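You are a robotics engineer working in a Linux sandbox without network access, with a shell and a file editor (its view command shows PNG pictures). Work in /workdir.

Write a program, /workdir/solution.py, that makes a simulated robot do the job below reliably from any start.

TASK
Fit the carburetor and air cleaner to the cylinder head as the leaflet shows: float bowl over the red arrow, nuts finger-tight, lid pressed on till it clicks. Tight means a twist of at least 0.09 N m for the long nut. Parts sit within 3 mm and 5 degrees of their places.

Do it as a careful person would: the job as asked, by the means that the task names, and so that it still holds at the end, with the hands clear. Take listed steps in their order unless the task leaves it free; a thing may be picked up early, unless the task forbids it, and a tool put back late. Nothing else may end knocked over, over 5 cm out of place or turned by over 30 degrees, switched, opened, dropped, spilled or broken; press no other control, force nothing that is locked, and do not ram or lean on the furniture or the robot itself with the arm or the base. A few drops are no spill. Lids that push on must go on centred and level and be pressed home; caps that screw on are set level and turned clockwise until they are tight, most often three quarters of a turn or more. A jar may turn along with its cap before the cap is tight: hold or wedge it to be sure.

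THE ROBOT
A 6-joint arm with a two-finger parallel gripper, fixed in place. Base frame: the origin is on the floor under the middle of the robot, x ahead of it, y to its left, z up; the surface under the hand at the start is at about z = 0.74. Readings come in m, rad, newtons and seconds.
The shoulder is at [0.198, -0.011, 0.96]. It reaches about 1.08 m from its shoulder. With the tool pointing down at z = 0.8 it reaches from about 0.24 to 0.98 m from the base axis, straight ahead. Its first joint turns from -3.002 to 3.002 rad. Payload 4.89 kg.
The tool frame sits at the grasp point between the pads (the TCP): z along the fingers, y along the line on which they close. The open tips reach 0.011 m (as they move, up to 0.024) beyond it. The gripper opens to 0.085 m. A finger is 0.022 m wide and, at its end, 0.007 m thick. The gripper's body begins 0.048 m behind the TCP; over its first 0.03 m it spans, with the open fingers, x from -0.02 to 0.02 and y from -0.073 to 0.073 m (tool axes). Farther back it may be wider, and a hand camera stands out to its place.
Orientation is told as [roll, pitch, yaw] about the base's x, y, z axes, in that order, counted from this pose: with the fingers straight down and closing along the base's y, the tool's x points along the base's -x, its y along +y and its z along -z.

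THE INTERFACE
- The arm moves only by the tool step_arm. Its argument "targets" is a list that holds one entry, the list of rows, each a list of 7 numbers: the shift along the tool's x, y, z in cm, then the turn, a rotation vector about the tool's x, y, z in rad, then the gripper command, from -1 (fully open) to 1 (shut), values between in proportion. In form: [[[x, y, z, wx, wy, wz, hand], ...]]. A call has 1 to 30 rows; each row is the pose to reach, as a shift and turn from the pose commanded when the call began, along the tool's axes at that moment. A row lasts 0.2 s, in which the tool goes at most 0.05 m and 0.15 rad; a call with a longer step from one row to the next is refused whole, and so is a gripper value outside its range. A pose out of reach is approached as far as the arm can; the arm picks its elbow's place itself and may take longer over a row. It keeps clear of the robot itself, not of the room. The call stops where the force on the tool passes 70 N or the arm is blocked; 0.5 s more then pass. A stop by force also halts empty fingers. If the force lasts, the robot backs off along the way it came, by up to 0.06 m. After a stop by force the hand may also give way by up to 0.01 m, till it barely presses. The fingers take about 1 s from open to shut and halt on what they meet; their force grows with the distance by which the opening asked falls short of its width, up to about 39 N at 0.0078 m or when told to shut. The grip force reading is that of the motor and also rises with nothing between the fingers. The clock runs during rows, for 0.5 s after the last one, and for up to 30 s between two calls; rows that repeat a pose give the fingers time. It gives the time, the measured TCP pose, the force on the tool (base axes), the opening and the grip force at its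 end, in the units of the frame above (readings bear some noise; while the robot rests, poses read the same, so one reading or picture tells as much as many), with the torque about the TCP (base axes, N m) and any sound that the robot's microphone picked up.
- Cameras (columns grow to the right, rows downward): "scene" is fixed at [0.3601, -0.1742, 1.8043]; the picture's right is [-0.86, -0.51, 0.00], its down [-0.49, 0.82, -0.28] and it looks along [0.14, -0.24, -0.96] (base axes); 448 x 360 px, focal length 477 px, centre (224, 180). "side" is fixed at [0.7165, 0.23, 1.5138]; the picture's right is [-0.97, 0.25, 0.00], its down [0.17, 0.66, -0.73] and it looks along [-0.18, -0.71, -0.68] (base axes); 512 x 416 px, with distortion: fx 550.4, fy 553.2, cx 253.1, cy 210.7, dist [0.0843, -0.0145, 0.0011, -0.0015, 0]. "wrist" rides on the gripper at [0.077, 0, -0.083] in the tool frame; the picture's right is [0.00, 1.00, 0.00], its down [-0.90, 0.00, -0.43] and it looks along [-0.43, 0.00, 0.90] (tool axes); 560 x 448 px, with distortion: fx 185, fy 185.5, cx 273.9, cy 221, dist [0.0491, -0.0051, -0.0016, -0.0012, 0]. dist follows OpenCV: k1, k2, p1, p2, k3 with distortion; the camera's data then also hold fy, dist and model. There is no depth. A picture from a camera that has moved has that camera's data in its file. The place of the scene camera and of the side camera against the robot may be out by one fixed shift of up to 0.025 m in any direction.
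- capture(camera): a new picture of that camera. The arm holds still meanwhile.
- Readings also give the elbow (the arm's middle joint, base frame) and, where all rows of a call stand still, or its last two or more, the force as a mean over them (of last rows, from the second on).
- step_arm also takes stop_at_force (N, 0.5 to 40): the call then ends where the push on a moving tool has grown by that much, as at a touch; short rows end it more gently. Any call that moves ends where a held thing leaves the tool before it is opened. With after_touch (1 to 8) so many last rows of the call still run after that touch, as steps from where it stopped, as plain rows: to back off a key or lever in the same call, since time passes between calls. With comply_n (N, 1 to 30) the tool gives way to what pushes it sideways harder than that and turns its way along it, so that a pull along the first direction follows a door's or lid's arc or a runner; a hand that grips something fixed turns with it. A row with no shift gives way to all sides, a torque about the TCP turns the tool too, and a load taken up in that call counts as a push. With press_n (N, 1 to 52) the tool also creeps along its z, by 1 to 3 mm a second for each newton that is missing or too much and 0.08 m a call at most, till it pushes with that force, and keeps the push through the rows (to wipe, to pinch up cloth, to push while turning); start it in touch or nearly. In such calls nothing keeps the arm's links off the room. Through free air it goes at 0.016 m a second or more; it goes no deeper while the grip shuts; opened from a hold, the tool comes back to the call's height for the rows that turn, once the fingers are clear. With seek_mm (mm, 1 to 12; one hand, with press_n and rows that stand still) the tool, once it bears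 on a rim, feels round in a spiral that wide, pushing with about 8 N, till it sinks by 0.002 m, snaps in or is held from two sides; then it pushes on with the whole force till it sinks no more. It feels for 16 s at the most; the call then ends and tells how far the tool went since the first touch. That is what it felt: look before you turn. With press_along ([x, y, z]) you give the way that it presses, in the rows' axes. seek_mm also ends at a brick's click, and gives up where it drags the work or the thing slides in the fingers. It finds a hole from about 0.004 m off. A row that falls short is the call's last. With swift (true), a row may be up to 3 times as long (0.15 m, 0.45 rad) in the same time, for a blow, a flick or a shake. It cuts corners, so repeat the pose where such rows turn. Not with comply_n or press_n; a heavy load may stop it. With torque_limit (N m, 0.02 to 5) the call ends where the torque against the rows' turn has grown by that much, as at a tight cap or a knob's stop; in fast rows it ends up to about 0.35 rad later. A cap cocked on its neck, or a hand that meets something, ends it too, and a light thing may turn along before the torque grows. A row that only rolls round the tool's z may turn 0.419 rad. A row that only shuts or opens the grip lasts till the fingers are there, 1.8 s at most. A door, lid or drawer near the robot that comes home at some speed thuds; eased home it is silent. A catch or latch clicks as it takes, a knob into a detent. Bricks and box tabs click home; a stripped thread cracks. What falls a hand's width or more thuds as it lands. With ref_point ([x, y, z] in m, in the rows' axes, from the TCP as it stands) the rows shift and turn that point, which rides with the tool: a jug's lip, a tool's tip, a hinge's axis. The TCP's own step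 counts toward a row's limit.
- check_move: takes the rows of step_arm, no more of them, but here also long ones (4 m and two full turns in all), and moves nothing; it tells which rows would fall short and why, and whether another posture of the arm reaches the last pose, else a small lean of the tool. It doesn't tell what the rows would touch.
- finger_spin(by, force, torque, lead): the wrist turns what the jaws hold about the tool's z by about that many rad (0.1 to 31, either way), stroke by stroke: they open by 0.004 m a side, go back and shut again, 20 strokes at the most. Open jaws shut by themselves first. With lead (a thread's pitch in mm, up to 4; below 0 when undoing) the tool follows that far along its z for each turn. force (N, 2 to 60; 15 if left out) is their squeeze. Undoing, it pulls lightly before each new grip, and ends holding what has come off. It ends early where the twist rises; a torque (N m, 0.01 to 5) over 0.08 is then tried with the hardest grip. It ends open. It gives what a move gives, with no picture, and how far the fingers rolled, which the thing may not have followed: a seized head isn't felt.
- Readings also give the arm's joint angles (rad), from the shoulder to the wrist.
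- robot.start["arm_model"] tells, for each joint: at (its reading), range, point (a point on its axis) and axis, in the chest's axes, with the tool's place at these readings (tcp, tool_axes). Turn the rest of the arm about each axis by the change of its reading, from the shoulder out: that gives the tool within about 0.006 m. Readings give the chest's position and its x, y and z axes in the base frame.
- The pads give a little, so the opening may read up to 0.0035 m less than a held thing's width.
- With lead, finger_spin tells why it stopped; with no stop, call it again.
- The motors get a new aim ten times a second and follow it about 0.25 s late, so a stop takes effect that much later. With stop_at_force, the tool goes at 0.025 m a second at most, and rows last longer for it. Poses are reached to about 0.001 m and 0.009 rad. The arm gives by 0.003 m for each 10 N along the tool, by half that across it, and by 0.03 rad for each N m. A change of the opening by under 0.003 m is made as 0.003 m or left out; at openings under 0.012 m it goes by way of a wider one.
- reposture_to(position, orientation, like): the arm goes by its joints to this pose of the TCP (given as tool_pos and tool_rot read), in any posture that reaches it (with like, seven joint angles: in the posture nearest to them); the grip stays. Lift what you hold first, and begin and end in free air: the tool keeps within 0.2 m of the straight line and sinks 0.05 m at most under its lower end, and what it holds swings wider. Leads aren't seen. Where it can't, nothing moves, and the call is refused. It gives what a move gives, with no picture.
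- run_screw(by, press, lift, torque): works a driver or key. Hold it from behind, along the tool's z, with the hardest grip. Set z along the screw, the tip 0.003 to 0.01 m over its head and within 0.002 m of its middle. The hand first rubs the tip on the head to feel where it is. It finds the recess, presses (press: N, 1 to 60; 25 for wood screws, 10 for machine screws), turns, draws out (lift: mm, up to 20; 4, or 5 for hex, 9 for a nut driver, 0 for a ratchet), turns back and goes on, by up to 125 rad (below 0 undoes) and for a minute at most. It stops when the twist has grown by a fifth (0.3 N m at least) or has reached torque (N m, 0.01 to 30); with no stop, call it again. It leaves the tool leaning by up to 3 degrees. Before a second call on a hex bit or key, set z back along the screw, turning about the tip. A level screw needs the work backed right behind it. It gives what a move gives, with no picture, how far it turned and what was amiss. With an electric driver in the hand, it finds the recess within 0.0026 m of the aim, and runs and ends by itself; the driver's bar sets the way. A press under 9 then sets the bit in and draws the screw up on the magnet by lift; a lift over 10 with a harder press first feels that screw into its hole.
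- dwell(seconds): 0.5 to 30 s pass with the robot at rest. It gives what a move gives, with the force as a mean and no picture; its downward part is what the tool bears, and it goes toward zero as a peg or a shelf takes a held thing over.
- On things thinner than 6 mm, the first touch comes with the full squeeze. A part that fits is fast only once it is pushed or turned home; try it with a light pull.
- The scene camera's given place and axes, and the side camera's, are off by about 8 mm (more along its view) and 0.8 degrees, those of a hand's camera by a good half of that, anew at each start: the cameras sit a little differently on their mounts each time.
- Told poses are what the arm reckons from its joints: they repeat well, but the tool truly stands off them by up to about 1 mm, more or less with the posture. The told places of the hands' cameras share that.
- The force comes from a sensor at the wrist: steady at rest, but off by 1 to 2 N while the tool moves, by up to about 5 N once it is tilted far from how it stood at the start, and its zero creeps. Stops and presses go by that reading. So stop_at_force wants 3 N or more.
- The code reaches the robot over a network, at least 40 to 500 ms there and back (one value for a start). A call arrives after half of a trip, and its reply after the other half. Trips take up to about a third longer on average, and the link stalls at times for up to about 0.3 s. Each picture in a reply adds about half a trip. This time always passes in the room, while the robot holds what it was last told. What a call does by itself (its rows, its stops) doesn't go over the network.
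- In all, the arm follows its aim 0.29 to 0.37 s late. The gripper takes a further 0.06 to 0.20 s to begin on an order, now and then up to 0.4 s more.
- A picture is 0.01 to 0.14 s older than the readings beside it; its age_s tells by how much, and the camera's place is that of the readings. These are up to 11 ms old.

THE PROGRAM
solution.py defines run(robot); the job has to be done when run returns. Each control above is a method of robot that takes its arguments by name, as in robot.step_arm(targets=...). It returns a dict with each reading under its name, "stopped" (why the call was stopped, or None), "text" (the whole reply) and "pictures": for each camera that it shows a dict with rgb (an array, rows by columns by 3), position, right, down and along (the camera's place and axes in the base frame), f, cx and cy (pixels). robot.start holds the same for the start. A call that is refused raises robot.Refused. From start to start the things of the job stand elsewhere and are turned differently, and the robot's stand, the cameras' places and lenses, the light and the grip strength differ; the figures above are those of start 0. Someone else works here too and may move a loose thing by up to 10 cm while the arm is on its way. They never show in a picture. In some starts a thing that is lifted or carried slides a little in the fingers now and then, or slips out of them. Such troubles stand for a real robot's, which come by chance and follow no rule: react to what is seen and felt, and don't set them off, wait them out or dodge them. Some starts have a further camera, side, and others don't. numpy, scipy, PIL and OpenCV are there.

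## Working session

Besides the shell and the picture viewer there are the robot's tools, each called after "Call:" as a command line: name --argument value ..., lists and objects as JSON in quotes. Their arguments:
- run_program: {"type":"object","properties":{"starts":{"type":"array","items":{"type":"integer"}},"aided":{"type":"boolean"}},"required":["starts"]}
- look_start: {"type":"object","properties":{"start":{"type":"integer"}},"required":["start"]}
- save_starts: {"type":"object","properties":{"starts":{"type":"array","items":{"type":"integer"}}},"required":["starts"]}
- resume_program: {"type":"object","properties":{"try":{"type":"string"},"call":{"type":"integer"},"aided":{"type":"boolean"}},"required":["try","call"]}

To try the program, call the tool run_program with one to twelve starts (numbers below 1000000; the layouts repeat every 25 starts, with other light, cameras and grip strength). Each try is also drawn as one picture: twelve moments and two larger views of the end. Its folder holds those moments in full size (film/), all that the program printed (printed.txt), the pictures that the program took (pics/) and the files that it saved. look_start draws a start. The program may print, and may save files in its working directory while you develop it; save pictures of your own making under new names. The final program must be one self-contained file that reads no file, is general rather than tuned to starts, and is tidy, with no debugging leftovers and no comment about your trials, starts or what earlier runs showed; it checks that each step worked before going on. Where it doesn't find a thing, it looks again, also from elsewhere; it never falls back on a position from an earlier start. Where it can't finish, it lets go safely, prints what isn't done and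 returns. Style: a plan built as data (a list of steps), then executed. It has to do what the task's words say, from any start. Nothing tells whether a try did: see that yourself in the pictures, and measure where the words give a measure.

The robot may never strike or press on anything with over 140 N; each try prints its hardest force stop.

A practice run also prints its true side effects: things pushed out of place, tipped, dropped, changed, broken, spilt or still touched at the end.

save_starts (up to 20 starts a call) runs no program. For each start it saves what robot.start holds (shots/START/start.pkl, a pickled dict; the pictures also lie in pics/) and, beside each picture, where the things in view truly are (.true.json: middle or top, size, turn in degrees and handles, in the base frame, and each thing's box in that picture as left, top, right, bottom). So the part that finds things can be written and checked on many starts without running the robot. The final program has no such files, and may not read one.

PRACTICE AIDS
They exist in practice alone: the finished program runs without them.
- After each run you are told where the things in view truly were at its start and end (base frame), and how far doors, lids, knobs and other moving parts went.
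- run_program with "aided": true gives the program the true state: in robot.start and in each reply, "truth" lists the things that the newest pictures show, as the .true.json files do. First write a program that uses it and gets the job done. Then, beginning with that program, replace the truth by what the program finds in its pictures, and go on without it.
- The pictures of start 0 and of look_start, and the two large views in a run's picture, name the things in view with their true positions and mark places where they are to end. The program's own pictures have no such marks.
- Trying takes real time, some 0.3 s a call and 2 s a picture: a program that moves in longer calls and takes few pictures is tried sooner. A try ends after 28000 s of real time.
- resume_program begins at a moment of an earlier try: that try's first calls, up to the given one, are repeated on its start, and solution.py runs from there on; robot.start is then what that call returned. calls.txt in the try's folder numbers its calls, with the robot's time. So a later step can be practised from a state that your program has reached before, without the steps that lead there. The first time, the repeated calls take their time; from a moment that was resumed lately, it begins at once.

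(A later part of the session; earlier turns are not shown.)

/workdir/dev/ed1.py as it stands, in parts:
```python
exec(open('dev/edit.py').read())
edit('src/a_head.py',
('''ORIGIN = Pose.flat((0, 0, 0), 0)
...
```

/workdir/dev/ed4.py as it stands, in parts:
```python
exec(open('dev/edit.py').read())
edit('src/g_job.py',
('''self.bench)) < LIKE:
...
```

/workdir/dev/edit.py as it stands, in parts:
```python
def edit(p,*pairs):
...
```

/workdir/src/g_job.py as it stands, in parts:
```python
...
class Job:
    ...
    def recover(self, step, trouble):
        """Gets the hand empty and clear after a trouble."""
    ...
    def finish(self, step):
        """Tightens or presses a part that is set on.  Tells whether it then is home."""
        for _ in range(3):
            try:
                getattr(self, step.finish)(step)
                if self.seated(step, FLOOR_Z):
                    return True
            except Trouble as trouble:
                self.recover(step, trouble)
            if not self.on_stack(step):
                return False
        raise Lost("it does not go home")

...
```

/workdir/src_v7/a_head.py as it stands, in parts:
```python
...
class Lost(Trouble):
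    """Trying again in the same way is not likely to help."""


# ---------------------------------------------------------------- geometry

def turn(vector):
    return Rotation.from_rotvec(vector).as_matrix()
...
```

```bash
cd /workdir && cat src/c_model.py
```

```text
# ---------------------------------------------------------------- edge models

class Edges:
    """Points on the edges of a thing, each with its direction and the normal of its wall.

    half: the point lies in the middle of a thin plate, whose faces are this far off.
    girth: the point lies on the axis of a rod, whose outline is this far to the side.
    solids: the pieces that can hide the points.
    """

    def __init__(self, rows, solids=()):
        self.rows, self.solids = rows, solids
        self.point, self.along, self.normal, self.half = (rows[:, i:i + 3] for i in (0, 3, 6, 9))
        self.girth = rows[:, 12:]

    @staticmethod
    def of(point, along, normal=0.0, thickness=0.0, girth=0.0):
        rows = np.zeros((len(point), 13))
        rows[:, :3], rows[:, 3:6], rows[:, 6:9] = point * MM, along, normal
        rows[:, 11], rows[:, 12] = thickness * MM / 2, girth * MM
        return Edges(rows)

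    def __add__(self, other):
        return Edges(np.vstack([self.rows, other.rows]), self.solids + other.solids)

    def at(self, pose):
        turned = [vectors @ pose.R.T for vectors in (self.along, self.normal, self.half)]
        return Edges(np.hstack([pose(self.point), *turned, self.girth]), self.solids)

    def narrowed(self, share):
        return Edges(self.rows * np.r_[1, share, np.ones(11)])

    def above(self, z):
        return Edges(self.rows[self.point[:, 2] > z * MM], self.solids)

    def hidden(self, points, toward, depth=0.0004):
        return sum((solid.hides(points, toward, depth) for solid in self.solids), np.zeros(len(points))) > 0

    def seen_from(self, eye):
        """Points, directions and outward normals of the edges that show from `eye`."""
        toward = unit(eye - self.point)
        beside = unit(np.cross(self.along, toward)) * np.sign(self.girth)
        points = self.point + beside * np.abs(self.girth)
        to_face = self.half * np.sign(np.sum(self.half * toward, 1, keepdims=True))
        shows = ~self.hidden(points + to_face, toward)
        points = points - to_face * np.sign(np.sum(self.normal * toward, 1, keepdims=True))
        return points[shows], self.along[shows], (self.normal + beside)[shows]


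def ring(discs, count):
    """Points round some discs (x, y, radius), and the bearings of their normals; the first one comes twice."""
    angles = np.linspace(0, 2 * np.pi, count + 1)
    rays, discs = np.column_stack([np.cos(angles), np.sin(angles)]), np.array(discs, float)
    outermost = discs[np.argmax(rays @ discs[:, :2].T + discs[:, 2], 1)]
    points = outermost[:, :2] + rays * outermost[:, 2:]
    return np.vstack([points[:-1], points[:1]]), angles


def outline(discs, z, thickness=0.0, hole=False):
    """The level outline round some discs, or of a hole of that shape."""
    points, angles = ring(discs, 360)
    run = np.r_[0, np.cumsum(np.linalg.norm(np.diff(points, axis=0), axis=1))]
    marks = np.linspace(0, run[-1], 4 * round(run[-1] / np.clip(run[-1] / 110, 1, 4) / 4), endpoint=False)
    x, y, angle = (np.interp(marks, run, values) for values in (*points.T, angles))
    normal = np.column_stack([np.cos(angle), np.sin(angle), 0 * x]) * (-1 if hole else 1)
    return Edges.of(np.column_stack([x, y, 0 * x + z]), np.cross(UP, normal), normal, thickness)


def rod(x, y, radius, low, high):
    axis = np.linspace([x, y, low], [x, y, high], round((high - low) / 1.6) + 1)
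    return Edges.of(axis, UP, girth=radius) + Edges.of(axis, UP, girth=-radius)


def corners(length, width, radius, y=0.0):
    return [(i * (length / 2 - radius), y + j * (width / 2 - radius), radius) for i in (-1, 1) for j in (-1, 1)]


@dataclass
class Patch:
    """Points on a surface of one colour."""
    colour: str
    points: np.ndarray
    normals: np.ndarray


def patch(colour, z, *places):
    return Patch(colour, MM * np.array([(x, y, z) for x, y in places]), np.tile(UP, (len(places), 1)))


class Solid:
    """A convex piece of a part: the outline round some discs, drawn up from `low` to `high` in `frame`.

    holes: discs that go right through.  rims: the heights at which its outline shows as an edge.
    """

    def __init__(self, colour, discs, low, high, holes=(), rims=None, frame=ORIGIN):
        points = ring(discs, 24)[0]
        walls = unit(np.diff(points, axis=0)) @ [[0, -1, 0], [1, 0, 0]]
        corner = np.array([(x, y, z) for z in (low, high) for x, y in points[:-1]])
        self.corners = frame(MM * corner)
        self.normals = np.vstack([walls, UP, -UP]) @ frame.R.T
        self.limits = (self.corners @ self.normals.T).max(0)

        thin = high - low <= 4
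        levels = [((low + high) / 2, high - low)] if thin else [(z, 0) for z in ((low, high) if rims is None else rims)]
        edges = [outline(shape, z, thickness, shape is not discs)
                 for z, thickness in levels for shape in [discs] + [[hole] for hole in holes]]
        edges += [rod(*disc, low + 1.5, high - 1.5) for disc in discs if high - low > 9]
        self.edges = sum(edges, Edges(np.zeros((0, 13)), (self,))).at(frame)

        grid = np.array(list(product(*np.linspace(points.min(0), points.max(0), 11).T)))
        inside = np.all(grid @ walls[:, :2].T < np.sum(points[:-1] * walls[:, :2], 1) - 1.5, 1)
        for x, y, radius in holes:
            inside &= np.hypot(*(grid - (x, y)).T) > radius + 1.5
        side = outline(discs, 0)
        spots = [(x, y, z, *normal) for x, y in grid[inside] for z, normal in ((low, -UP), (high, UP))]
        spots += [(x, y, z, *normal) for (x, y, _), normal in zip(side.point[::2] / MM, side.normal[::2])
                  for z in np.linspace(low, high, 5)[1:-1] if high - low > 9]
        self.patch = Patch(colour, frame(MM * np.array(spots)[:, :3]), np.array(spots)[:, 3:] @ frame.R.T)

    def distance(self, points):
        return (points @ self.normals.T - self.limits).max(-1)

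    def hides(self, points, toward, depth):
        """Whether the rays from the points pass through the piece by more than `depth`."""
        rate = toward @ self.normals.T
        reach = (self.limits - depth - points @ self.normals.T) / np.where(rate == 0, 1e-12, rate)
        return np.maximum(np.where(rate < 0, reach, 0).max(-1), 0) < np.where(rate >= 0, reach, np.inf).min(-1)


@dataclass
class Block:
    """A box that the hand must keep out of."""
    pose: Pose
    half: np.ndarray

    def at(self, pose):
        return Block(pose @ self.pose, self.half)

    def distance(self, points):
        beyond = np.abs((points - self.pose.p) @ self.pose.R) - self.half
        return np.linalg.norm(np.maximum(beyond, 0), axis=-1) + np.minimum(beyond.max(-1), 0)

    def points(self):
        return self.pose(self.half * np.array(list(product((-1, 0, 1), repeat=3))))


def block(length, width, height, x=0.0, y=0.0, z=0.0, lean=0.0):
    foot = Pose(MM * np.array([x, y, z]), turn([-lean, 0, 0]))
    return Block(foot @ Pose.flat(UP * height * MM / 2, 0), MM * np.array([length, width, height]) / 2)


@dataclass
class Pinch:
    """A way to hold a part that lies right side up: the line on which the fingers close, and where they touch."""
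    across: float               # degrees from the part's x
    width: float
    touch: tuple
    floor: float                # the fingers reach down to this height
    cost: float = 0.0           # how much less sure it is than the best one
    fits: bool = True           # else it only serves to bring the part to a better place
    skims: bool = False         # the fingertips must bear on what the part lies on
    steepest: float = 60.0      # degrees: the hand leans between -60 and this


@dataclass(eq=False)
class Model:
    name: str
    edges: Edges
    bulk: list                  # blocks that hold it
    pinches: list = ()
    handles: list = ()          # (axis, width, middle): where it can be gripped however it lies
    tumbles: list = ()          # (roll, pitch) in degrees: how else it may lie after a fall
    alikes: list = ()           # other poses in which it looks nearly the same
    patches: list = ()
    symmetric: bool = True      # the same after half a turn
    rest: float = 0.0           # height of its underside over the bench at the start
    squeeze: float = 0.004      # how far under its width the fingers are told to go
    soft: bool = False          # it squashes between them
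    like: float = 0.25          # from close by, a likeness above this counts as found
    like_fallen: float = 0.25   # the same where it may lie in any way
    like_sure: float = 0.39     # a likeness above this ends a search at once

    def __post_init__(self):
        self.patches = self.patches or [solid.patch for solid in self.edges.solids]
        self.points = np.vstack([piece.points() for piece in self.bulk])
        self.corners = np.vstack([solid.corners for solid in self.edges.solids] or [self.points])
        self.centre = self.bulk[0].pose.p

    def resting(self, axes):
        """Its pose, so turned, on a level surface and over its origin."""
        return Pose(-at_height(axes @ self.centre, (self.corners @ axes[2]).min()), axes)

    def lies(self, props=()):
        """How it may lie after a fall: on one of its sides, or propped up at these angles."""
        sides = [turn(Y * pitch) @ turn(X * roll) for roll, pitch in np.radians([(0, 0), *self.tumbles])]
        ways = [heading(angle) for angle in np.arange(4 if self.symmetric else 8) * np.pi / 4]
        propped = [turn(toward * angle) @ side for side, angle, toward in product(sides, props, ways)
                   if abs(side[2, 2]) > 0.999]
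        return [self.resting(axes) for axes in sides + propped]


def made_of(*solids):
    return sum((solid.edges for solid in solids[1:]), solids[0].edges)


# Colours as (brightness, red over green, blue over green), in logs against the bench's own colour:
# the middle of the range and its half width.
COLOURS = {
    "blue": ((0.2, -0.56, 0.5), (0.9, 0.3, 0.3)),
    "red": ((0.05, 0.58, -0.02), (0.8, 0.3, 0.2)),
    "brass": ((0.3, -0.04, -0.38), (1.0, 0.15, 0.22)),
    "brown": ((-0.2, 0.22, -0.1), (0.9, 0.22, 0.24)),
    "metal": ((0.4, -0.17, 0.12), (0.9, 0.11, 0.14)),
    "mirror": ((0.5, -0.12, 0.08), (1.1, 0.18, 0.2)),
    "grey": ((0.05, -0.18, 0.17), (0.65, 0.1, 0.1)),
    "black": ((-0.7, -0.15, 0.15), (0.8, 0.1, 0.11)),
    "orange": ((0.1, 0.47, -0.54), (0.7, 0.25, 0.3)),
    "yellow": ((0.3, -0.05, -0.65), (0.7, 0.14, 0.3)),
    "beige": ((0.4, -0.08, -0.08), (0.6, 0.1, 0.13)),
    "paper": ((0.8, -0.13, 0.05), (0.5, 0.1, 0.15)),
}

X, Y, Z = np.eye(3)
STUD_X = 21.5
STUD_TIP_Z = 152.0
SHOULDER_Z = 134.0              # below this the studs are thicker
PORT_Z = 64.0
HOLES = [(0, 0, 10), (STUD_X, 0, 3.6), (-STUD_X, 0, 3.6)]
ARROW = [(0, -73.3, 0.1), (-18.7, -46.3, 0.1), (18.7, -46.3, 0.1)]
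BOWL = Pose(MM * 26 * UP, turn([np.pi / 2, 0, 0]))
INLET = Pose(MM * np.array([0, -20, 34]), turn([0, np.pi / 2, 0]))
NUT_LYING = Pose(MM * np.array([9, 0, 7.0]), turn([0, -np.radians(93), 0]) @ turn_z(np.pi / 2))
NUT_ON_HEAD = Pose(MM * 18 * UP, turn([np.pi, 0, 0]))


def diamond(margin=0.0):
    return [(0, 0, 16.9 + margin), (STUD_X, 0, 7.9 + margin), (-STUD_X, 0, 7.9 + margin)]


def side_pinches(width, z, floor):
    return [Pinch(90, width, (x, 0, z), floor, 0.01 * abs(x)) for x in (0, -20, 20, -38, 38)]


def side_handles(width, z):
    return [(Y, width, (x, 0, z)) for x in (0, -38, 38)]


def flat_part(name, colour, thickness, margin):
    """A plate from the gasket stand.  On a bare top, the rounded fingertips only get a thin one with their corners."""
    length, width = 58.8 + 2 * margin, 33.8 + 2 * margin
    off_top = Pinch(90, width - 2, (0, 0, thickness - 1.2), 0, 1.0, False, True, 60 if thickness > 3 else -50)
    return Model(
        name, made_of(Solid(colour, diamond(margin), 0, thickness, HOLES)), [block(length, width, thickness)],
        [Pinch(0, length, (0, 0, thickness / 2), thickness - 7), off_top],
        [(X, length, (0, 0, thickness - 2)), (Y, width - 2, (0, 0, thickness - 2))], rest=0.014,
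        like=0.42, like_fallen=0.42, like_sure=0.56)


def hollow_part(name, colour, length, width, radius, height, wall, floor):
    """A box with rounded corners that is open underneath."""
    inner_rim = outline(corners(length - 2 * wall, width - 2 * wall, radius - wall), 0, hole=True)
    return Model(
        name, made_of(Solid(colour, corners(length, width, radius), 0, height)) + inner_rim,
        [block(length, width, height)], side_pinches(width, (floor + height) / 2 + 2, floor),
        side_handles(width, height / 2) + [(Z, height, (0, y * (width / 2 - 2), height / 2)) for y in (-1, 1)],
        [(90, 0), (180, 0), (0, 90)])


PORT_GASKET = flat_part("port gasket", "blue", 1.5, 1.3)
CARB_GASKET = flat_part("carburetor gasket", "red", 1.5, 1.3)
SPACER = flat_part("spacer plate", "brass", 4.0, 0.0)
INSULATOR = Model(
    "insulator block",
    made_of(Solid("brown", diamond(), 0, 14, HOLES), Solid("brown", corners(60, 28, 5.5, y=27), 0, 3)),
    [block(58.8, 33.8, 14), block(60, 28, 3, y=27)],
    [Pinch(0, 58.8, (0, 0, 11), 3.5)] + [Pinch(across, 33.8, (0, 0, 11), 4.5, 0.3) for across in (66, 90, 114)],
    [(X, 58.8, (0, 0, 7)), (X, 60, (0, 30, 1.5))] + [(Z, 14, (x, 0, 7)) for x in (-18, 18)],
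    [(90, 0), (-80, 0), (160, 0), (180, 0), (-160, 0), (0, 90), (0, -90)],
    [HALF_TURN, Pose(MM * 14 * UP, turn(Y * np.pi))], symmetric=False)
CARBURETOR = Model(
    "carburetor",
    made_of(Solid("metal", diamond(), 47, 52, HOLES), Solid("metal", diamond(), 0, 5, HOLES),
            Solid("metal", [(0, 0, 14), (STUD_X, 0, 7.4), (-STUD_X, 0, 7.4)], 5, 47, rims=()),
            Solid("brass", [(0, 0, 21.2)], 22.5, 39, frame=BOWL),
            Solid("brass", [(0, 0, 15)], 39, 45, rims=(45,), frame=BOWL),
            Solid("metal", [(0, 0, 4.8)], 45, 48.7, rims=(48.7,), frame=BOWL),
            Solid("brass", [(0, 0, 2.4)], 20, 34.5, rims=(34.5,), frame=INLET),
            Solid("metal", [(0, -10, 4)], -26, -14, rims=(), frame=BOWL)),
    [block(58.8, 44, 52, y=5), block(46, 32, 48, y=-33)],
    [Pinch(0, 58.8, (0, 0, 48), 36), Pinch(0, 42.4, (0, -35, 26), 17, fits=False)],
    [(X, 58.8, (0, 0, z)) for z in (10, 26, 42)] + [(Z, 52, (x, 0, 26)) for x in (-20, 20)]
    + [(heading(angle)[[0, 2, 1]], 42.4, (0, -31, 26)) for angle in np.arange(6) * np.pi / 6],
    [(roll, pitch) for roll, pitch in product(range(-88, 45, 22), range(-60, 61, 30)) if roll or pitch] + [(0, 90)],
    [BOWL @ Pose.flat((0, 0, 0), angle) @ BOWL.inverse() for angle in np.arange(1, 12) * np.pi / 6],
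    symmetric=False, squeeze=0.008)
BASE = Model(
    "air cleaner base",
    made_of(Solid("grey", corners(124, 60, 14), 0, 4, HOLES))
    + outline(corners(116.5, 52.3, 11.2), 12) + outline(corners(111.5, 47.3, 8.8), 12, hole=True),
    [block(124, 60, 4)] + [block(116, 3, 12, y=y) for y in (-25, 25)] + [block(3, 52, 12, x=x) for x in (-57, 57)],
    side_pinches(52.3, 11, 5.6), side_handles(60, 1) + side_handles(52.3, 10), [(180, 0), (80, 0)])
FILTER = hollow_part("pleated filter", "orange", 109.5, 45.4, 9.5, 28, 7, 12)
FOAM = Model(
    "foam pad", made_of(Solid("yellow", corners(108, 44, 9.5), 0, 9)), [block(108, 44, 9)],
    side_pinches(44, 7.3, 1.6), side_handles(44, 6), [(90, 0)], squeeze=0.011, soft=True)
LID = hollow_part("air cleaner lid", "black", 124.3, 60, 14.5, 43, 2.5, 20)
NUT = Model(        # drawn standing on its flange, then laid on its side with the flange toward +x
    "long nut",
    made_of(Solid("mirror", [(*6.85 * heading(angle)[:2], 0.1) for angle in np.arange(6) * np.pi / 3], 1.5, 18,
                  [(0, 0, 3)], (18,), NUT_LYING),
            Solid("mirror", [(0, 0, 7.5)], 0, 1.5, [(0, 0, 3)], frame=NUT_LYING)),
    [block(18, 14, 14)],
    [Pinch(90, 13.8, (-4, 0, 6.5), 1.3), Pinch(0, 18.2, (0, 0, 6.5), 1.3, fits=False)]
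    + [Pinch(across, 15, (0, 0, 6.5), 1.3, 0.3, fits=False) for across in (75, 105)],
    [(turn(X * angle) @ Y, 14, (x, 0, 7)) for angle in np.arange(6) * np.pi / 6 for x in (0, -5)]
    + [(heading(angle), 18.5, (0, 0, 7)) for angle in np.arange(-2, 3) * np.pi / 6],
    [(0, 93), (0, -87)],
    [Pose.flat((x * MM, y * MM, 0), yaw) for x, y, yaw in product((0, -3, 3), (0, -3, 3, -6, 6), (0, np.pi))][1:],
    symmetric=False, squeeze=0.008, like=0.37, like_fallen=0.38, like_sure=0.48)
HEAD = Model(
    "cylinder head",
    sum([outline([(x, y, 4)], 18.5) for x in (-67.2, 67.2) for y in (-64.8, 57)]
        + [rod(x, 0, 2.8, PORT_Z + 6, STUD_TIP_Z - 3) + outline([(x, 0, 2.6)], STUD_TIP_Z) for x in (-STUD_X, STUD_X)]
        + [outline(ARROW, 18), outline(HOLES[:1], PORT_Z, hole=True)],
        outline(corners(155.5, 143.4, 0.5, y=-4.4), 18)),
    [block(156, 144, 18, y=-4), block(68, 82, PORT_Z, y=6), block(24, 52, 58, x=-44, y=7),
     block(44, 18, 56, x=54, y=12), block(6, 6, STUD_TIP_Z, x=-STUD_X), block(6, 6, STUD_TIP_Z, x=STUD_X)],
    patches=[patch("red", 18, (0, -60), (-6, -53), (6, -53)),
             patch("beige", 18, (-40, -62), (40, -62), (-55, -45), (55, -45), (-55, 60), (55, 60))], symmetric=False)
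LEAFLET = Model(
    "leaflet", Edges.of(np.linspace([-210, 0, 0], [210, 0, 0], 105), X, -Y),
    [block(424, 20, 300, y=8, lean=0.47), block(424, 70, 265, y=160), block(424, 600, 10, y=300),
     block(3000, 1000, 1000, y=660)],       # the last block is the wall behind it
    patches=[patch("paper", 2 * y, *[(x, y) for x in (-195, -120, 0, 30, 195)]) for y in (5, 20)], symmetric=False)
STAND = block(36, 66, 12.8, z=-14)
BENCH = block(4000, 4000, 50, z=-50)
```

```bash
cd /workdir && cp -r src src_v8 && python3 - <<'E'
exec(open('/workdir/dev/edit.py').read())
edit('src/a_head.py',('''    """Trying again in the same way is not likely to help."""

''','''    """Trying again in the same way is not likely to help."""


FAULTS = (Trouble, ValueError, IndexError, cv2.error)       # a picture that shows too little can also break a fit

'''))
edit('src/g_job.py',('''            except Trouble as trouble:
                self.recover(step, trouble)
                losses''','''            except FAULTS as trouble:
                self.recover(step, trouble)
                losses'''),('''    except Trouble as trouble:
        print(f"Stopped''','''    except FAULTS as trouble:
        print(f"Stopped'''))
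E
dev/build.sh final && awk 'length>120' solution.py | wc -l; grep -n -i -E "open\(|pickle|truth|dbg|debug|start [0-9]|trial|TODO" solution.py; python3 -m pyflakes solution.py 2>&1 | head; sed -n 25,50p solution.py
```

```text
1967 solution.py
0
python3.13: No module named pyflakes
CAMERA_IN_TOOL = np.array([0.0768, 0.0, -0.083])


class Trouble(Exception):
    """A move or a check did not work."""


class NoWay(Trouble):
    """A move was not begun, for want of room."""


class Lost(Trouble):
    """Trying again in the same way is not likely to help."""


FAULTS = (Trouble, ValueError, IndexError, cv2.error)       # a picture that shows too little can also break a fit


# ---------------------------------------------------------------- geometry

def turn(vector):
    return Rotation.from_rotvec(vector).as_matrix()


def turn_z(angle):
    return turn(UP * angle)
```

Call:
run_program --starts '[500,501,502,503,504,505,506,507,508,509,510,511]' --aided false

```text
start 500: the program ran to its end; ended at 1454 s after 633 calls; force stops 0; side effects: none; picture: runs/064_start500/film.png
truly, at the start (base frame, m): port gasket middle [0.648, -0.263, 0.755], turned -125.0 degrees; insulator block middle [0.844, -0.29, 0.747], turned -170.0 degrees; carburetor gasket middle [0.702, -0.299, 0.755], turned -125.0 degrees; carburetor middle [0.54, -0.23, 0.766], turned -161.0 degrees; spacer plate middle [0.755, -0.336, 0.756], turned -125.0 degrees; air cleaner base middle [0.354, -0.468, 0.746], turned -21.0 degrees; pleated filter middle [0.525, -0.573, 0.754], turned -55.0 degrees; foam pad middle [0.211, -0.57, 0.744], turned 56.0 degrees; long nut middle [0.599, -0.481, 0.747], turned -63.0 degrees; long nut middle [0.311, -0.68, 0.747], turned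 88.0 degrees; air cleaner lid middle [0.358, -0.793, 0.761], turned 115.0 degrees
truly, at the end (base frame, m): port gasket middle [0.577, -0.364, 0.805], turned -136.0 degrees; insulator block middle [0.585, -0.373, 0.812], turned -136.0 degrees; carburetor gasket middle [0.577, -0.364, 0.82], turned -135.0 degrees; carburetor middle [0.565, -0.358, 0.847], turned -135.0 degrees; spacer plate middle [0.576, -0.365, 0.875], turned -136.0 degrees; air cleaner base middle [0.576, -0.365, 0.883], turned -135.0 degrees; pleated filter middle [0.576, -0.365, 0.895], turned -135.0 degrees; foam pad middle [0.576, -0.364, 0.913], turned 45.0 degrees; long nut middle [0.561, -0.379, 0.89], turned 79.0 degrees; long nut middle [0.591, -0.349, 0.89], turned 67.0 degrees; air cleaner lid middle [0.576, -0.365, 0.902], turned 45.0 degrees; gasket stand middle [0.702, -0.299, 0.747], turned -125.0 degrees; carburetor leaflet middle [0.794, -0.634, 0.873], turned -135.0 degrees
port gasket: fitted
insulator block: fitted
carburetor gasket: fitted
carburetor: fitted
spacer plate: fitted
air cleaner base: fitted
long nut: fitted
long nut: fitted
pleated filter: fitted
foam pad: fitted
air cleaner lid: fitted

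start 501: the program ran to its end; ended at 1857 s after 671 calls; force stops 0; side effects: none; picture: runs/064_start501/film.png
truly, at the start (base frame, m): port gasket middle [0.72, 0.373, 0.755], turned -112.0 degrees; insulator block middle [0.895, 0.551, 0.747], turned -127.0 degrees; carburetor gasket middle [0.781, 0.349, 0.755], turned -112.0 degrees; carburetor middle [0.624, 0.369, 0.766], turned 27.0 degrees; spacer plate middle [0.841, 0.325, 0.756], turned -112.0 degrees; air cleaner base middle [0.595, 0.065, 0.746], turned 101.0 degrees; pleated filter middle [0.732, -0.135, 0.754], turned 63.0 degrees; foam pad middle [0.929, 0.019, 0.744], turned -144.0 degrees; long nut middle [0.856, 0.159, 0.747], turned 16.0 degrees; long nut middle [0.852, -0.066, 0.747], turned 75.0 degrees; air cleaner lid middle [0.955, -0.19, 0.761], turned -51.0 degrees
truly, at the end (base frame, m): port gasket middle [0.765, 0.2, 0.805], turned -91.0 degrees; insulator block middle [0.777, 0.2, 0.812], turned -91.0 degrees; carburetor gasket middle [0.765, 0.2, 0.82], turned -91.0 degrees; carburetor middle [0.753, 0.197, 0.847], turned -90.0 degrees; spacer plate middle [0.765, 0.2, 0.875], turned -90.0 degrees; air cleaner base middle [0.765, 0.2, 0.883], turned -90.0 degrees; pleated filter middle [0.765, 0.199, 0.895], turned 90.0 degrees; foam pad middle [0.765, 0.2, 0.913], turned -90.0 degrees; long nut middle [0.765, 0.179, 0.89], turned 169.0 degrees; long nut middle [0.765, 0.222, 0.89], turned 154.0 degrees; air cleaner lid middle [0.765, 0.2, 0.902], turned 90.0 degrees; gasket stand middle [0.78, 0.349, 0.747], turned -112.0 degrees; carburetor leaflet middle [1.113, 0.11, 0.873], turned -90.0 degrees
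port gasket: fitted
insulator block: fitted
carburetor gasket: fitted
carburetor: fitted
spacer plate: fitted
air cleaner base: fitted
long nut: fitted
long nut: it is no longer where it was seen
long nut: it is not seen where it was gripped
long nut: fitted
pleated filter: fitted
foam pad: fitted
air cleaner lid: fitted

start 502: the program ran to its end; ended at 1262 s after 537 calls; force stops 0; side effects: none; picture: runs/064_start502/film.png
truly, at the start (base frame, m): port gasket middle [0.521, 0.273, 0.755], turned -56.0 degrees; insulator block middle [0.717, 0.516, 0.747], turned 90.0 degrees; carburetor gasket middle [0.575, 0.31, 0.755], turned -56.0 degrees; carburetor middle [0.725, 0.198, 0.766], turned 2.0 degrees; spacer plate middle [0.628, 0.347, 0.756], turned -56.0 degrees; air cleaner base middle [0.496, -0.013, 0.746], turned 93.0 degrees; pleated filter middle [0.733, 0.068, 0.754], turned -136.0 degrees; foam pad middle [0.438, -0.213, 0.744], turned 27.0 degrees; long nut middle [0.752, -0.185, 0.747], turned 27.0 degrees; long nut middle [0.613, -0.297, 0.747], turned 111.0 degrees; air cleaner lid middle [0.816, -0.296, 0.761], turned 163.0 degrees; gasket stand middle [0.574, 0.31, 0.747], turned -56.0 degrees
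truly, at the end (base frame, m): port gasket middle [0.615, 0.15, 0.805], turned -90.0 degrees; insulator block middle [0.627, 0.15, 0.812], turned -90.0 degrees; carburetor gasket middle [0.615, 0.149, 0.82], turned -89.0 degrees; carburetor middle [0.603, 0.147, 0.847], turned -90.0 degrees; spacer plate middle [0.615, 0.149, 0.875], turned -90.0 degrees; air cleaner base middle [0.615, 0.149, 0.883], turned -90.0 degrees; pleated filter middle [0.616, 0.15, 0.895], turned -90.0 degrees; foam pad middle [0.615, 0.15, 0.913], turned 90.0 degrees; long nut middle [0.615, 0.128, 0.89], turned -100.0 degrees; long nut middle [0.615, 0.171, 0.89], turned -119.0 degrees; air cleaner lid middle [0.615, 0.149, 0.902], turned -90.0 degrees; gasket stand middle [0.574, 0.31, 0.747], turned -56.0 degrees; carburetor leaflet middle [0.955, 0.027, 0.873], turned -87.0 degrees
port gasket: fitted
insulator block: fitted
carburetor gasket: fitted
carburetor: fitted
spacer plate: fitted
air cleaner base: fitted
long nut: fitted
long nut: fitted
pleated filter: fitted
foam pad: fitted
air cleaner lid: fitted

start 503: the program ran to its end; ended at 1821 s after 723 calls; force stops 0; side effects: none; picture: runs/064_start503/film.png
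truly, at the start (base frame, m): port gasket middle [0.778, -0.296, 0.755], turned -136.0 degrees; insulator block middle [0.696, -0.248, 0.747], turned -14.0 degrees; carburetor gasket middle [0.823, -0.343, 0.755], turned -136.0 degrees; carburetor middle [0.936, -0.221, 0.766], turned 31.0 degrees; spacer plate middle [0.869, -0.39, 0.756], turned -136.0 degrees; air cleaner base middle [0.481, -0.584, 0.746], turned 105.0 degrees; pleated filter middle [0.252, -0.679, 0.754], turned -84.0 degrees; foam pad middle [0.279, -0.446, 0.744], turned -13.0 degrees; long nut middle [0.433, -0.829, 0.747], turned 43.0 degrees; long nut middle [0.441, -0.71, 0.747], turned -10.0 degrees; air cleaner lid middle [0.515, -0.875, 0.761], turned -138.0 degrees
truly, at the end (base frame, m): port gasket middle [0.683, -0.4, 0.805], turned -135.0 degrees; insulator block middle [0.69, -0.409, 0.812], turned -135.0 degrees; carburetor gasket middle [0.683, -0.399, 0.82], turned -135.0 degrees; carburetor middle [0.671, -0.393, 0.847], turned -136.0 degrees; spacer plate middle [0.683, -0.399, 0.875], turned -135.0 degrees; air cleaner base middle [0.682, -0.4, 0.883], turned -135.0 degrees; pleated filter middle [0.682, -0.4, 0.895], turned 45.0 degrees; foam pad middle [0.683, -0.4, 0.913], turned 45.0 degrees; long nut middle [0.698, -0.384, 0.89], turned 94.0 degrees; long nut middle [0.667, -0.415, 0.89], turned 121.0 degrees; air cleaner lid middle [0.682, -0.4, 0.902], turned 45.0 degrees; gasket stand middle [0.823, -0.343, 0.747], turned -136.0 degrees; carburetor leaflet middle [0.794, -0.691, 0.873], turned -130.0 degrees
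port gasket: fitted
insulator block: fitted
carburetor gasket: fitted
carburetor: fitted
spacer plate: fitted
air cleaner base: it slipped in the fingers
air cleaner base: fitted
long nut: fitted
long nut: fitted
pleated filter: fitted
foam pad: it slipped in the fingers
foam pad: fitted
air cleaner lid: fitted

start 504: the program ran to its end; ended at 1348 s after 576 calls; force stops 0; side effects: none; picture: runs/064_start504/film.png
truly, at the start (base frame, m): port gasket middle [0.57, 0.306, 0.755], turned -109.0 degrees; insulator block middle [0.705, 0.428, 0.747], turned 104.0 degrees; carburetor gasket middle [0.632, 0.285, 0.755], turned -109.0 degrees; carburetor middle [0.847, 0.478, 0.766], turned 62.0 degrees; spacer plate middle [0.693, 0.264, 0.756], turned -109.0 degrees; air cleaner base middle [0.529, 0.048, 0.746], turned -157.0 degrees; pleated filter middle [0.871, -0.347, 0.754], turned 22.0 degrees; foam pad middle [0.574, -0.27, 0.744], turned -157.0 degrees; long nut middle [0.791, 0.101, 0.747], turned 102.0 degrees; long nut middle [0.735, -0.05, 0.747], turned 58.0 degrees; air cleaner lid middle [0.792, -0.165, 0.761], turned -96.0 degrees; gasket stand middle [0.631, 0.285, 0.747], turned -109.0 degrees
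truly, at the end (base frame, m): port gasket middle [0.665, 0.151, 0.805], turned -91.0 degrees; insulator block middle [0.677, 0.15, 0.812], turned -91.0 degrees; carburetor gasket middle [0.665, 0.15, 0.82], turned -91.0 degrees; carburetor middle [0.653, 0.147, 0.847], turned -91.0 degrees; spacer plate middle [0.665, 0.149, 0.875], turned -90.0 degrees; air cleaner base middle [0.665, 0.149, 0.883], turned -90.0 degrees; pleated filter middle [0.665, 0.149, 0.895], turned 90.0 degrees; foam pad middle [0.665, 0.149, 0.913], turned -90.0 degrees; long nut middle [0.665, 0.129, 0.89], turned 138.0 degrees; long nut middle [0.665, 0.172, 0.89], turned 117.0 degrees; air cleaner lid middle [0.665, 0.149, 0.902], turned 90.0 degrees; gasket stand middle [0.631, 0.285, 0.747], turned -109.0 degrees; carburetor leaflet middle [0.98, 0.135, 0.873], turned -82.0 degrees
port gasket: fitted
insulator block: fitted
carburetor gasket: fitted
carburetor: fitted
spacer plate: fitted
air cleaner base: fitted
long nut: fitted
long nut: fitted
pleated filter: fitted
foam pad: fitted
air cleaner lid: fitted

start 505: the program ran to its end; ended at 1969 s after 743 calls; force stops 0; side effects: none; picture: runs/064_start505/film.png
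truly, at the start (base frame, m): port gasket middle [0.655, 0.564, 0.755], turned -97.0 degrees; insulator block middle [0.828, 0.291, 0.747], turned -45.0 degrees; carburetor gasket middle [0.72, 0.556, 0.755], turned -97.0 degrees; carburetor middle [0.933, 0.622, 0.766], turned 161.0 degrees; spacer plate middle [0.784, 0.549, 0.756], turned -97.0 degrees; air cleaner base middle [0.562, 0.237, 0.746], turned -109.0 degrees; pleated filter middle [0.862, -0.062, 0.754], turned -93.0 degrees; foam pad middle [0.563, 0.388, 0.744], turned 78.0 degrees; long nut middle [0.565, 0.061, 0.747], turned 52.0 degrees; long nut middle [0.67, 0.162, 0.747], turned -151.0 degrees; air cleaner lid middle [0.767, 0.152, 0.761], turned 125.0 degrees
truly, at the end (base frame, m): port gasket middle [0.715, 0.35, 0.805], turned -90.0 degrees; insulator block middle [0.727, 0.35, 0.812], turned -90.0 degrees; carburetor gasket middle [0.716, 0.35, 0.82], turned -90.0 degrees; carburetor middle [0.703, 0.348, 0.847], turned -90.0 degrees; spacer plate middle [0.716, 0.35, 0.875], turned -91.0 degrees; air cleaner base middle [0.715, 0.35, 0.883], turned -90.0 degrees; pleated filter middle [0.715, 0.349, 0.895], turned 90.0 degrees; foam pad middle [0.715, 0.351, 0.913], turned 90.0 degrees; long nut middle [0.715, 0.372, 0.89], turned 165.0 degrees; long nut middle [0.715, 0.329, 0.89], turned -173.0 degrees; air cleaner lid middle [0.715, 0.35, 0.902], turned -90.0 degrees; gasket stand middle [0.719, 0.556, 0.747], turned -97.0 degrees; carburetor leaflet middle [1.062, 0.286, 0.873], turned -90.0 degrees
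port gasket: fitted
insulator block: it slipped in the fingers
insulator block: fitted
carburetor gasket: fitted
carburetor: it slipped in the fingers
carburetor: fitted
spacer plate: fitted
air cleaner base: fitted
long nut: fitted
long nut: fitted
pleated filter: fitted
foam pad: fitted
air cleaner lid: it slipped in the fingers
air cleaner lid: fitted

start 506: the program ran to its end; ended at 1734 s after 636 calls; force stops 0; side effects: none; picture: runs/064_start506/film.png
truly, at the start (base frame, m): port gasket middle [0.711, 0.475, 0.755], turned -94.0 degrees; insulator block middle [0.538, 0.426, 0.747], turned -31.0 degrees; carburetor gasket middle [0.776, 0.471, 0.755], turned -94.0 degrees; carburetor middle [0.912, 0.569, 0.766], turned 169.0 degrees; spacer plate middle [0.841, 0.467, 0.756], turned -94.0 degrees; air cleaner base middle [0.536, 0.251, 0.746], turned 123.0 degrees; pleated filter middle [0.831, -0.071, 0.754], turned 112.0 degrees; foam pad middle [0.66, 0.145, 0.744], turned 72.0 degrees; long nut middle [0.832, 0.366, 0.747], turned -140.0 degrees; long nut middle [0.731, -0.03, 0.747], turned -112.0 degrees; air cleaner lid middle [0.879, 0.073, 0.761], turned -79.0 degrees
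truly, at the end (base frame, m): port gasket middle [0.715, 0.35, 0.805], turned -90.0 degrees; insulator block middle [0.727, 0.35, 0.812], turned -88.0 degrees; carburetor gasket middle [0.716, 0.35, 0.82], turned -90.0 degrees; carburetor middle [0.702, 0.347, 0.847], turned -90.0 degrees; spacer plate middle [0.716, 0.35, 0.875], turned -91.0 degrees; air cleaner base middle [0.715, 0.349, 0.883], turned -90.0 degrees; pleated filter middle [0.715, 0.349, 0.895], turned -90.0 degrees; foam pad middle [0.715, 0.35, 0.913], turned 90.0 degrees; long nut middle [0.715, 0.329, 0.89], turned 127.0 degrees; long nut middle [0.715, 0.372, 0.89], turned 159.0 degrees; air cleaner lid middle [0.715, 0.349, 0.902], turned 90.0 degrees; gasket stand middle [0.775, 0.471, 0.747], turned -94.0 degrees; carburetor leaflet middle [1.059, 0.27, 0.873], turned -90.0 degrees
port gasket: fitted
insulator block: fitted
carburetor gasket: fitted
carburetor: fitted
spacer plate: fitted
air cleaner base: fitted
long nut: fitted
long nut: fitted
pleated filter: fitted
foam pad: fitted
air cleaner lid: fitted

start 507: the program ran to its end; ended at 1493 s after 630 calls; force stops 0; side effects: none; picture: runs/064_start507/film.png
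truly, at the start (base frame, m): port gasket middle [0.805, -0.19, 0.755], turned -159.0 degrees; insulator block middle [1.043, -0.268, 0.747], turned 126.0 degrees; carburetor gasket middle [0.829, -0.251, 0.755], turned -159.0 degrees; carburetor middle [0.964, -0.406, 0.766], turned 44.0 degrees; spacer plate middle [0.852, -0.311, 0.756], turned -159.0 degrees; air cleaner base middle [0.527, -0.613, 0.746], turned 167.0 degrees; pleated filter middle [0.381, -0.722, 0.754], turned 94.0 degrees; foam pad middle [0.809, -0.509, 0.744], turned -1.0 degrees; long nut middle [0.486, -0.709, 0.747], turned 151.0 degrees; long nut middle [0.502, -0.889, 0.747], turned 92.0 degrees; air cleaner lid middle [0.464, -0.386, 0.761], turned 111.0 degrees
truly, at the end (base frame, m): port gasket middle [0.682, -0.399, 0.805], turned -135.0 degrees; insulator block middle [0.691, -0.408, 0.812], turned -135.0 degrees; carburetor gasket middle [0.682, -0.399, 0.82], turned -135.0 degrees; carburetor middle [0.671, -0.393, 0.847], turned -135.0 degrees; spacer plate middle [0.683, -0.4, 0.875], turned -135.0 degrees; air cleaner base middle [0.682, -0.4, 0.883], turned -136.0 degrees; pleated filter middle [0.683, -0.401, 0.895], turned -135.0 degrees; foam pad middle [0.683, -0.399, 0.913], turned 45.0 degrees; long nut middle [0.698, -0.384, 0.89], turned 102.0 degrees; long nut middle [0.667, -0.415, 0.89], turned 119.0 degrees; air cleaner lid middle [0.682, -0.4, 0.902], turned -135.0 degrees; gasket stand middle [0.828, -0.251, 0.747], turned -159.0 degrees; carburetor leaflet middle [0.869, -0.705, 0.873], turned -135.0 degrees
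port gasket: fitted
insulator block: fitted
carburetor gasket: fitted
carburetor: fitted
spacer plate: fitted
air cleaner base: fitted
long nut: fitted
long nut: fitted
pleated filter: fitted
foam pad: fitted
air cleaner lid: fitted

start 508: the program ran to its end; ended at 1702 s after 675 calls; force stops 0; side effects: none; picture: runs/064_start508/film.png
truly, at the start (base frame, m): port gasket middle [0.573, 0.493, 0.755], turned -104.0 degrees; insulator block middle [0.662, 0.706, 0.747], turned 6.0 degrees; carburetor gasket middle [0.636, 0.477, 0.755], turned -104.0 degrees; carburetor middle [0.707, 0.607, 0.766], turned 107.0 degrees; spacer plate middle [0.699, 0.461, 0.756], turned -104.0 degrees; air cleaner base middle [0.487, 0.343, 0.746], turned 102.0 degrees; pleated filter middle [0.593, 0.091, 0.754], turned -46.0 degrees; foam pad middle [0.718, 0.118, 0.744], turned -88.0 degrees; long nut middle [0.643, 0.218, 0.747], turned 94.0 degrees; long nut middle [0.841, -0.019, 0.747], turned -21.0 degrees; air cleaner lid middle [0.637, -0.078, 0.761], turned -133.0 degrees
truly, at the end (base frame, m): port gasket middle [0.616, 0.35, 0.805], turned -91.0 degrees; insulator block middle [0.628, 0.35, 0.812], turned -90.0 degrees; carburetor gasket middle [0.615, 0.35, 0.82], turned -90.0 degrees; carburetor middle [0.602, 0.347, 0.847], turned -90.0 degrees; spacer plate middle [0.616, 0.35, 0.875], turned -90.0 degrees; air cleaner base middle [0.615, 0.35, 0.883], turned 90.0 degrees; pleated filter middle [0.615, 0.35, 0.895], turned 90.0 degrees; foam pad middle [0.615, 0.351, 0.913], turned 90.0 degrees; long nut middle [0.615, 0.371, 0.89], turned 139.0 degrees; long nut middle [0.615, 0.328, 0.89], turned 155.0 degrees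; air cleaner lid middle [0.615, 0.35, 0.902], turned -90.0 degrees; gasket stand middle [0.642, 0.474, 0.747], turned -104.0 degrees; carburetor leaflet middle [0.96, 0.286, 0.873], turned -91.0 degrees
port gasket: fitted
insulator block: fitted
carburetor gasket: fitted
carburetor: fitted
spacer plate: it slipped in the fingers
spacer plate: fitted
air cleaner base: fitted
long nut: fitted
long nut: fitted
pleated filter: fitted
foam pad: fitted
air cleaner lid: fitted

start 509: the program ran to its end; ended at 1673 s after 704 calls; force stops 0; side effects: none; picture: runs/064_start509/film.png
truly, at the start (base frame, m): port gasket middle [0.749, -0.174, 0.755], turned -145.0 degrees; insulator block middle [0.888, -0.164, 0.747], turned -53.0 degrees; carburetor gasket middle [0.786, -0.228, 0.755], turned -145.0 degrees; carburetor middle [0.784, -0.046, 0.766], turned 142.0 degrees; spacer plate middle [0.824, -0.281, 0.756], turned -145.0 degrees; air cleaner base middle [0.611, -0.417, 0.746], turned 135.0 degrees; pleated filter middle [0.501, -0.569, 0.754], turned -74.0 degrees; foam pad middle [0.351, -0.347, 0.744], turned 62.0 degrees; long nut middle [0.55, -0.514, 0.747], turned 0.0 degrees; long nut middle [0.58, -0.723, 0.747], turned 159.0 degrees; air cleaner lid middle [0.481, -0.742, 0.761], turned 149.0 degrees; gasket stand middle [0.786, -0.227, 0.747], turned -145.0 degrees
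truly, at the end (base frame, m): port gasket middle [0.648, -0.293, 0.805], turned -135.0 degrees; insulator block middle [0.656, -0.302, 0.812], turned -136.0 degrees; carburetor gasket middle [0.647, -0.293, 0.82], turned -135.0 degrees; carburetor middle [0.636, -0.287, 0.847], turned -135.0 degrees; spacer plate middle [0.647, -0.293, 0.875], turned -135.0 degrees; air cleaner base middle [0.647, -0.293, 0.883], turned -135.0 degrees; pleated filter middle [0.647, -0.294, 0.895], turned 45.0 degrees; foam pad middle [0.647, -0.294, 0.913], turned -135.0 degrees; long nut middle [0.662, -0.278, 0.89], turned 83.0 degrees; long nut middle [0.632, -0.309, 0.89], turned 97.0 degrees; air cleaner lid middle [0.647, -0.293, 0.902], turned -135.0 degrees; gasket stand middle [0.786, -0.227, 0.747], turned -145.0 degrees; carburetor leaflet middle [0.83, -0.594, 0.873], turned -135.0 degrees
port gasket: fitted
insulator block: fitted
carburetor gasket: fitted
carburetor: fitted
spacer plate: fitted
air cleaner base: fitted
long nut: fitted
long nut: it is not seen where it was gripped
long nut: fitted
pleated filter: fitted
foam pad: fitted
air cleaner lid: fitted

start 510: the program ran to its end; ended at 1512 s after 637 calls; force stops 0; side effects: none; picture: runs/064_start510/film.png
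truly, at the start (base frame, m): port gasket middle [0.754, -0.137, 0.755], turned -142.0 degrees; insulator block middle [0.726, -0.029, 0.747], turned -139.0 degrees; carburetor gasket middle [0.794, -0.188, 0.755], turned -142.0 degrees; carburetor middle [0.92, -0.133, 0.766], turned 132.0 degrees; spacer plate middle [0.834, -0.24, 0.756], turned -142.0 degrees; air cleaner base middle [0.359, -0.587, 0.746], turned -175.0 degrees; pleated filter middle [0.561, -0.342, 0.754], turned 126.0 degrees; foam pad middle [0.646, -0.493, 0.744], turned -96.0 degrees; long nut middle [0.488, -0.438, 0.747], turned 2.0 degrees; long nut middle [0.554, -0.613, 0.747], turned -100.0 degrees; air cleaner lid middle [0.506, -0.74, 0.761], turned -141.0 degrees
truly, at the end (base frame, m): port gasket middle [0.717, -0.294, 0.805], turned -135.0 degrees; insulator block middle [0.726, -0.303, 0.812], turned -135.0 degrees; carburetor gasket middle [0.717, -0.293, 0.82], turned -135.0 degrees; carburetor middle [0.707, -0.287, 0.847], turned -134.0 degrees; spacer plate middle [0.718, -0.294, 0.875], turned 45.0 degrees; air cleaner base middle [0.717, -0.294, 0.883], turned -135.0 degrees; pleated filter middle [0.718, -0.295, 0.895], turned -135.0 degrees; foam pad middle [0.718, -0.294, 0.913], turned 45.0 degrees; long nut middle [0.733, -0.278, 0.89], turned 109.0 degrees; long nut middle [0.703, -0.309, 0.89], turned 124.0 degrees; air cleaner lid middle [0.717, -0.294, 0.902], turned 45.0 degrees; gasket stand middle [0.794, -0.188, 0.747], turned -142.0 degrees; carburetor leaflet middle [0.894, -0.599, 0.873], turned -135.0 degrees
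port gasket: fitted
insulator block: fitted
carburetor gasket: fitted
carburetor: fitted
spacer plate: fitted
air cleaner base: fitted
long nut: fitted
long nut: fitted
pleated filter: fitted
foam pad: fitted
air cleaner lid: fitted

start 511: the program ran to its end; ended at 1560 s after 627 calls; force stops 0; side effects: none; picture: runs/064_start511/film.png
truly, at the start (base frame, m): port gasket middle [0.398, 0.589, 0.755], turned -35.0 degrees; insulator block middle [0.285, 0.688, 0.747], turned 2.0 degrees; carburetor gasket middle [0.435, 0.642, 0.755], turned -35.0 degrees; carburetor middle [0.38, 0.834, 0.766], turned 131.0 degrees; spacer plate middle [0.473, 0.695, 0.756], turned -35.0 degrees; air cleaner base middle [0.649, 0.257, 0.746], turned -149.0 degrees; pleated filter middle [0.786, 0.22, 0.754], turned 142.0 degrees; foam pad middle [0.546, 0.595, 0.744], turned 148.0 degrees; long nut middle [0.704, 0.384, 0.747], turned 127.0 degrees; long nut middle [0.61, 0.452, 0.747], turned 145.0 degrees; air cleaner lid middle [0.809, 0.354, 0.761], turned -49.0 degrees
truly, at the end (base frame, m): port gasket middle [0.47, 0.471, 0.805], turned -46.0 degrees; insulator block middle [0.479, 0.479, 0.812], turned -45.0 degrees; carburetor gasket middle [0.47, 0.47, 0.82], turned -45.0 degrees; carburetor middle [0.463, 0.459, 0.847], turned -45.0 degrees; spacer plate middle [0.47, 0.47, 0.875], turned -45.0 degrees; air cleaner base middle [0.47, 0.47, 0.883], turned 135.0 degrees; pleated filter middle [0.471, 0.47, 0.895], turned 135.0 degrees; foam pad middle [0.47, 0.47, 0.913], turned 135.0 degrees; long nut middle [0.485, 0.455, 0.89], turned 169.0 degrees; long nut middle [0.455, 0.486, 0.89], turned 149.0 degrees; air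 cleaner lid middle [0.47, 0.47, 0.902], turned -45.0 degrees; gasket stand middle [0.435, 0.641, 0.747], turned -35.0 degrees; carburetor leaflet middle [0.788, 0.642, 0.873], turned -43.0 degrees
port gasket: fitted
insulator block: fitted
carburetor gasket: fitted
carburetor: fitted
spacer plate: fitted
air cleaner base: fitted
long nut: it is no longer where it was seen
long nut: fitted
long nut: fitted
pleated filter: fitted
foam pad: fitted
air cleaner lid: fitted
```

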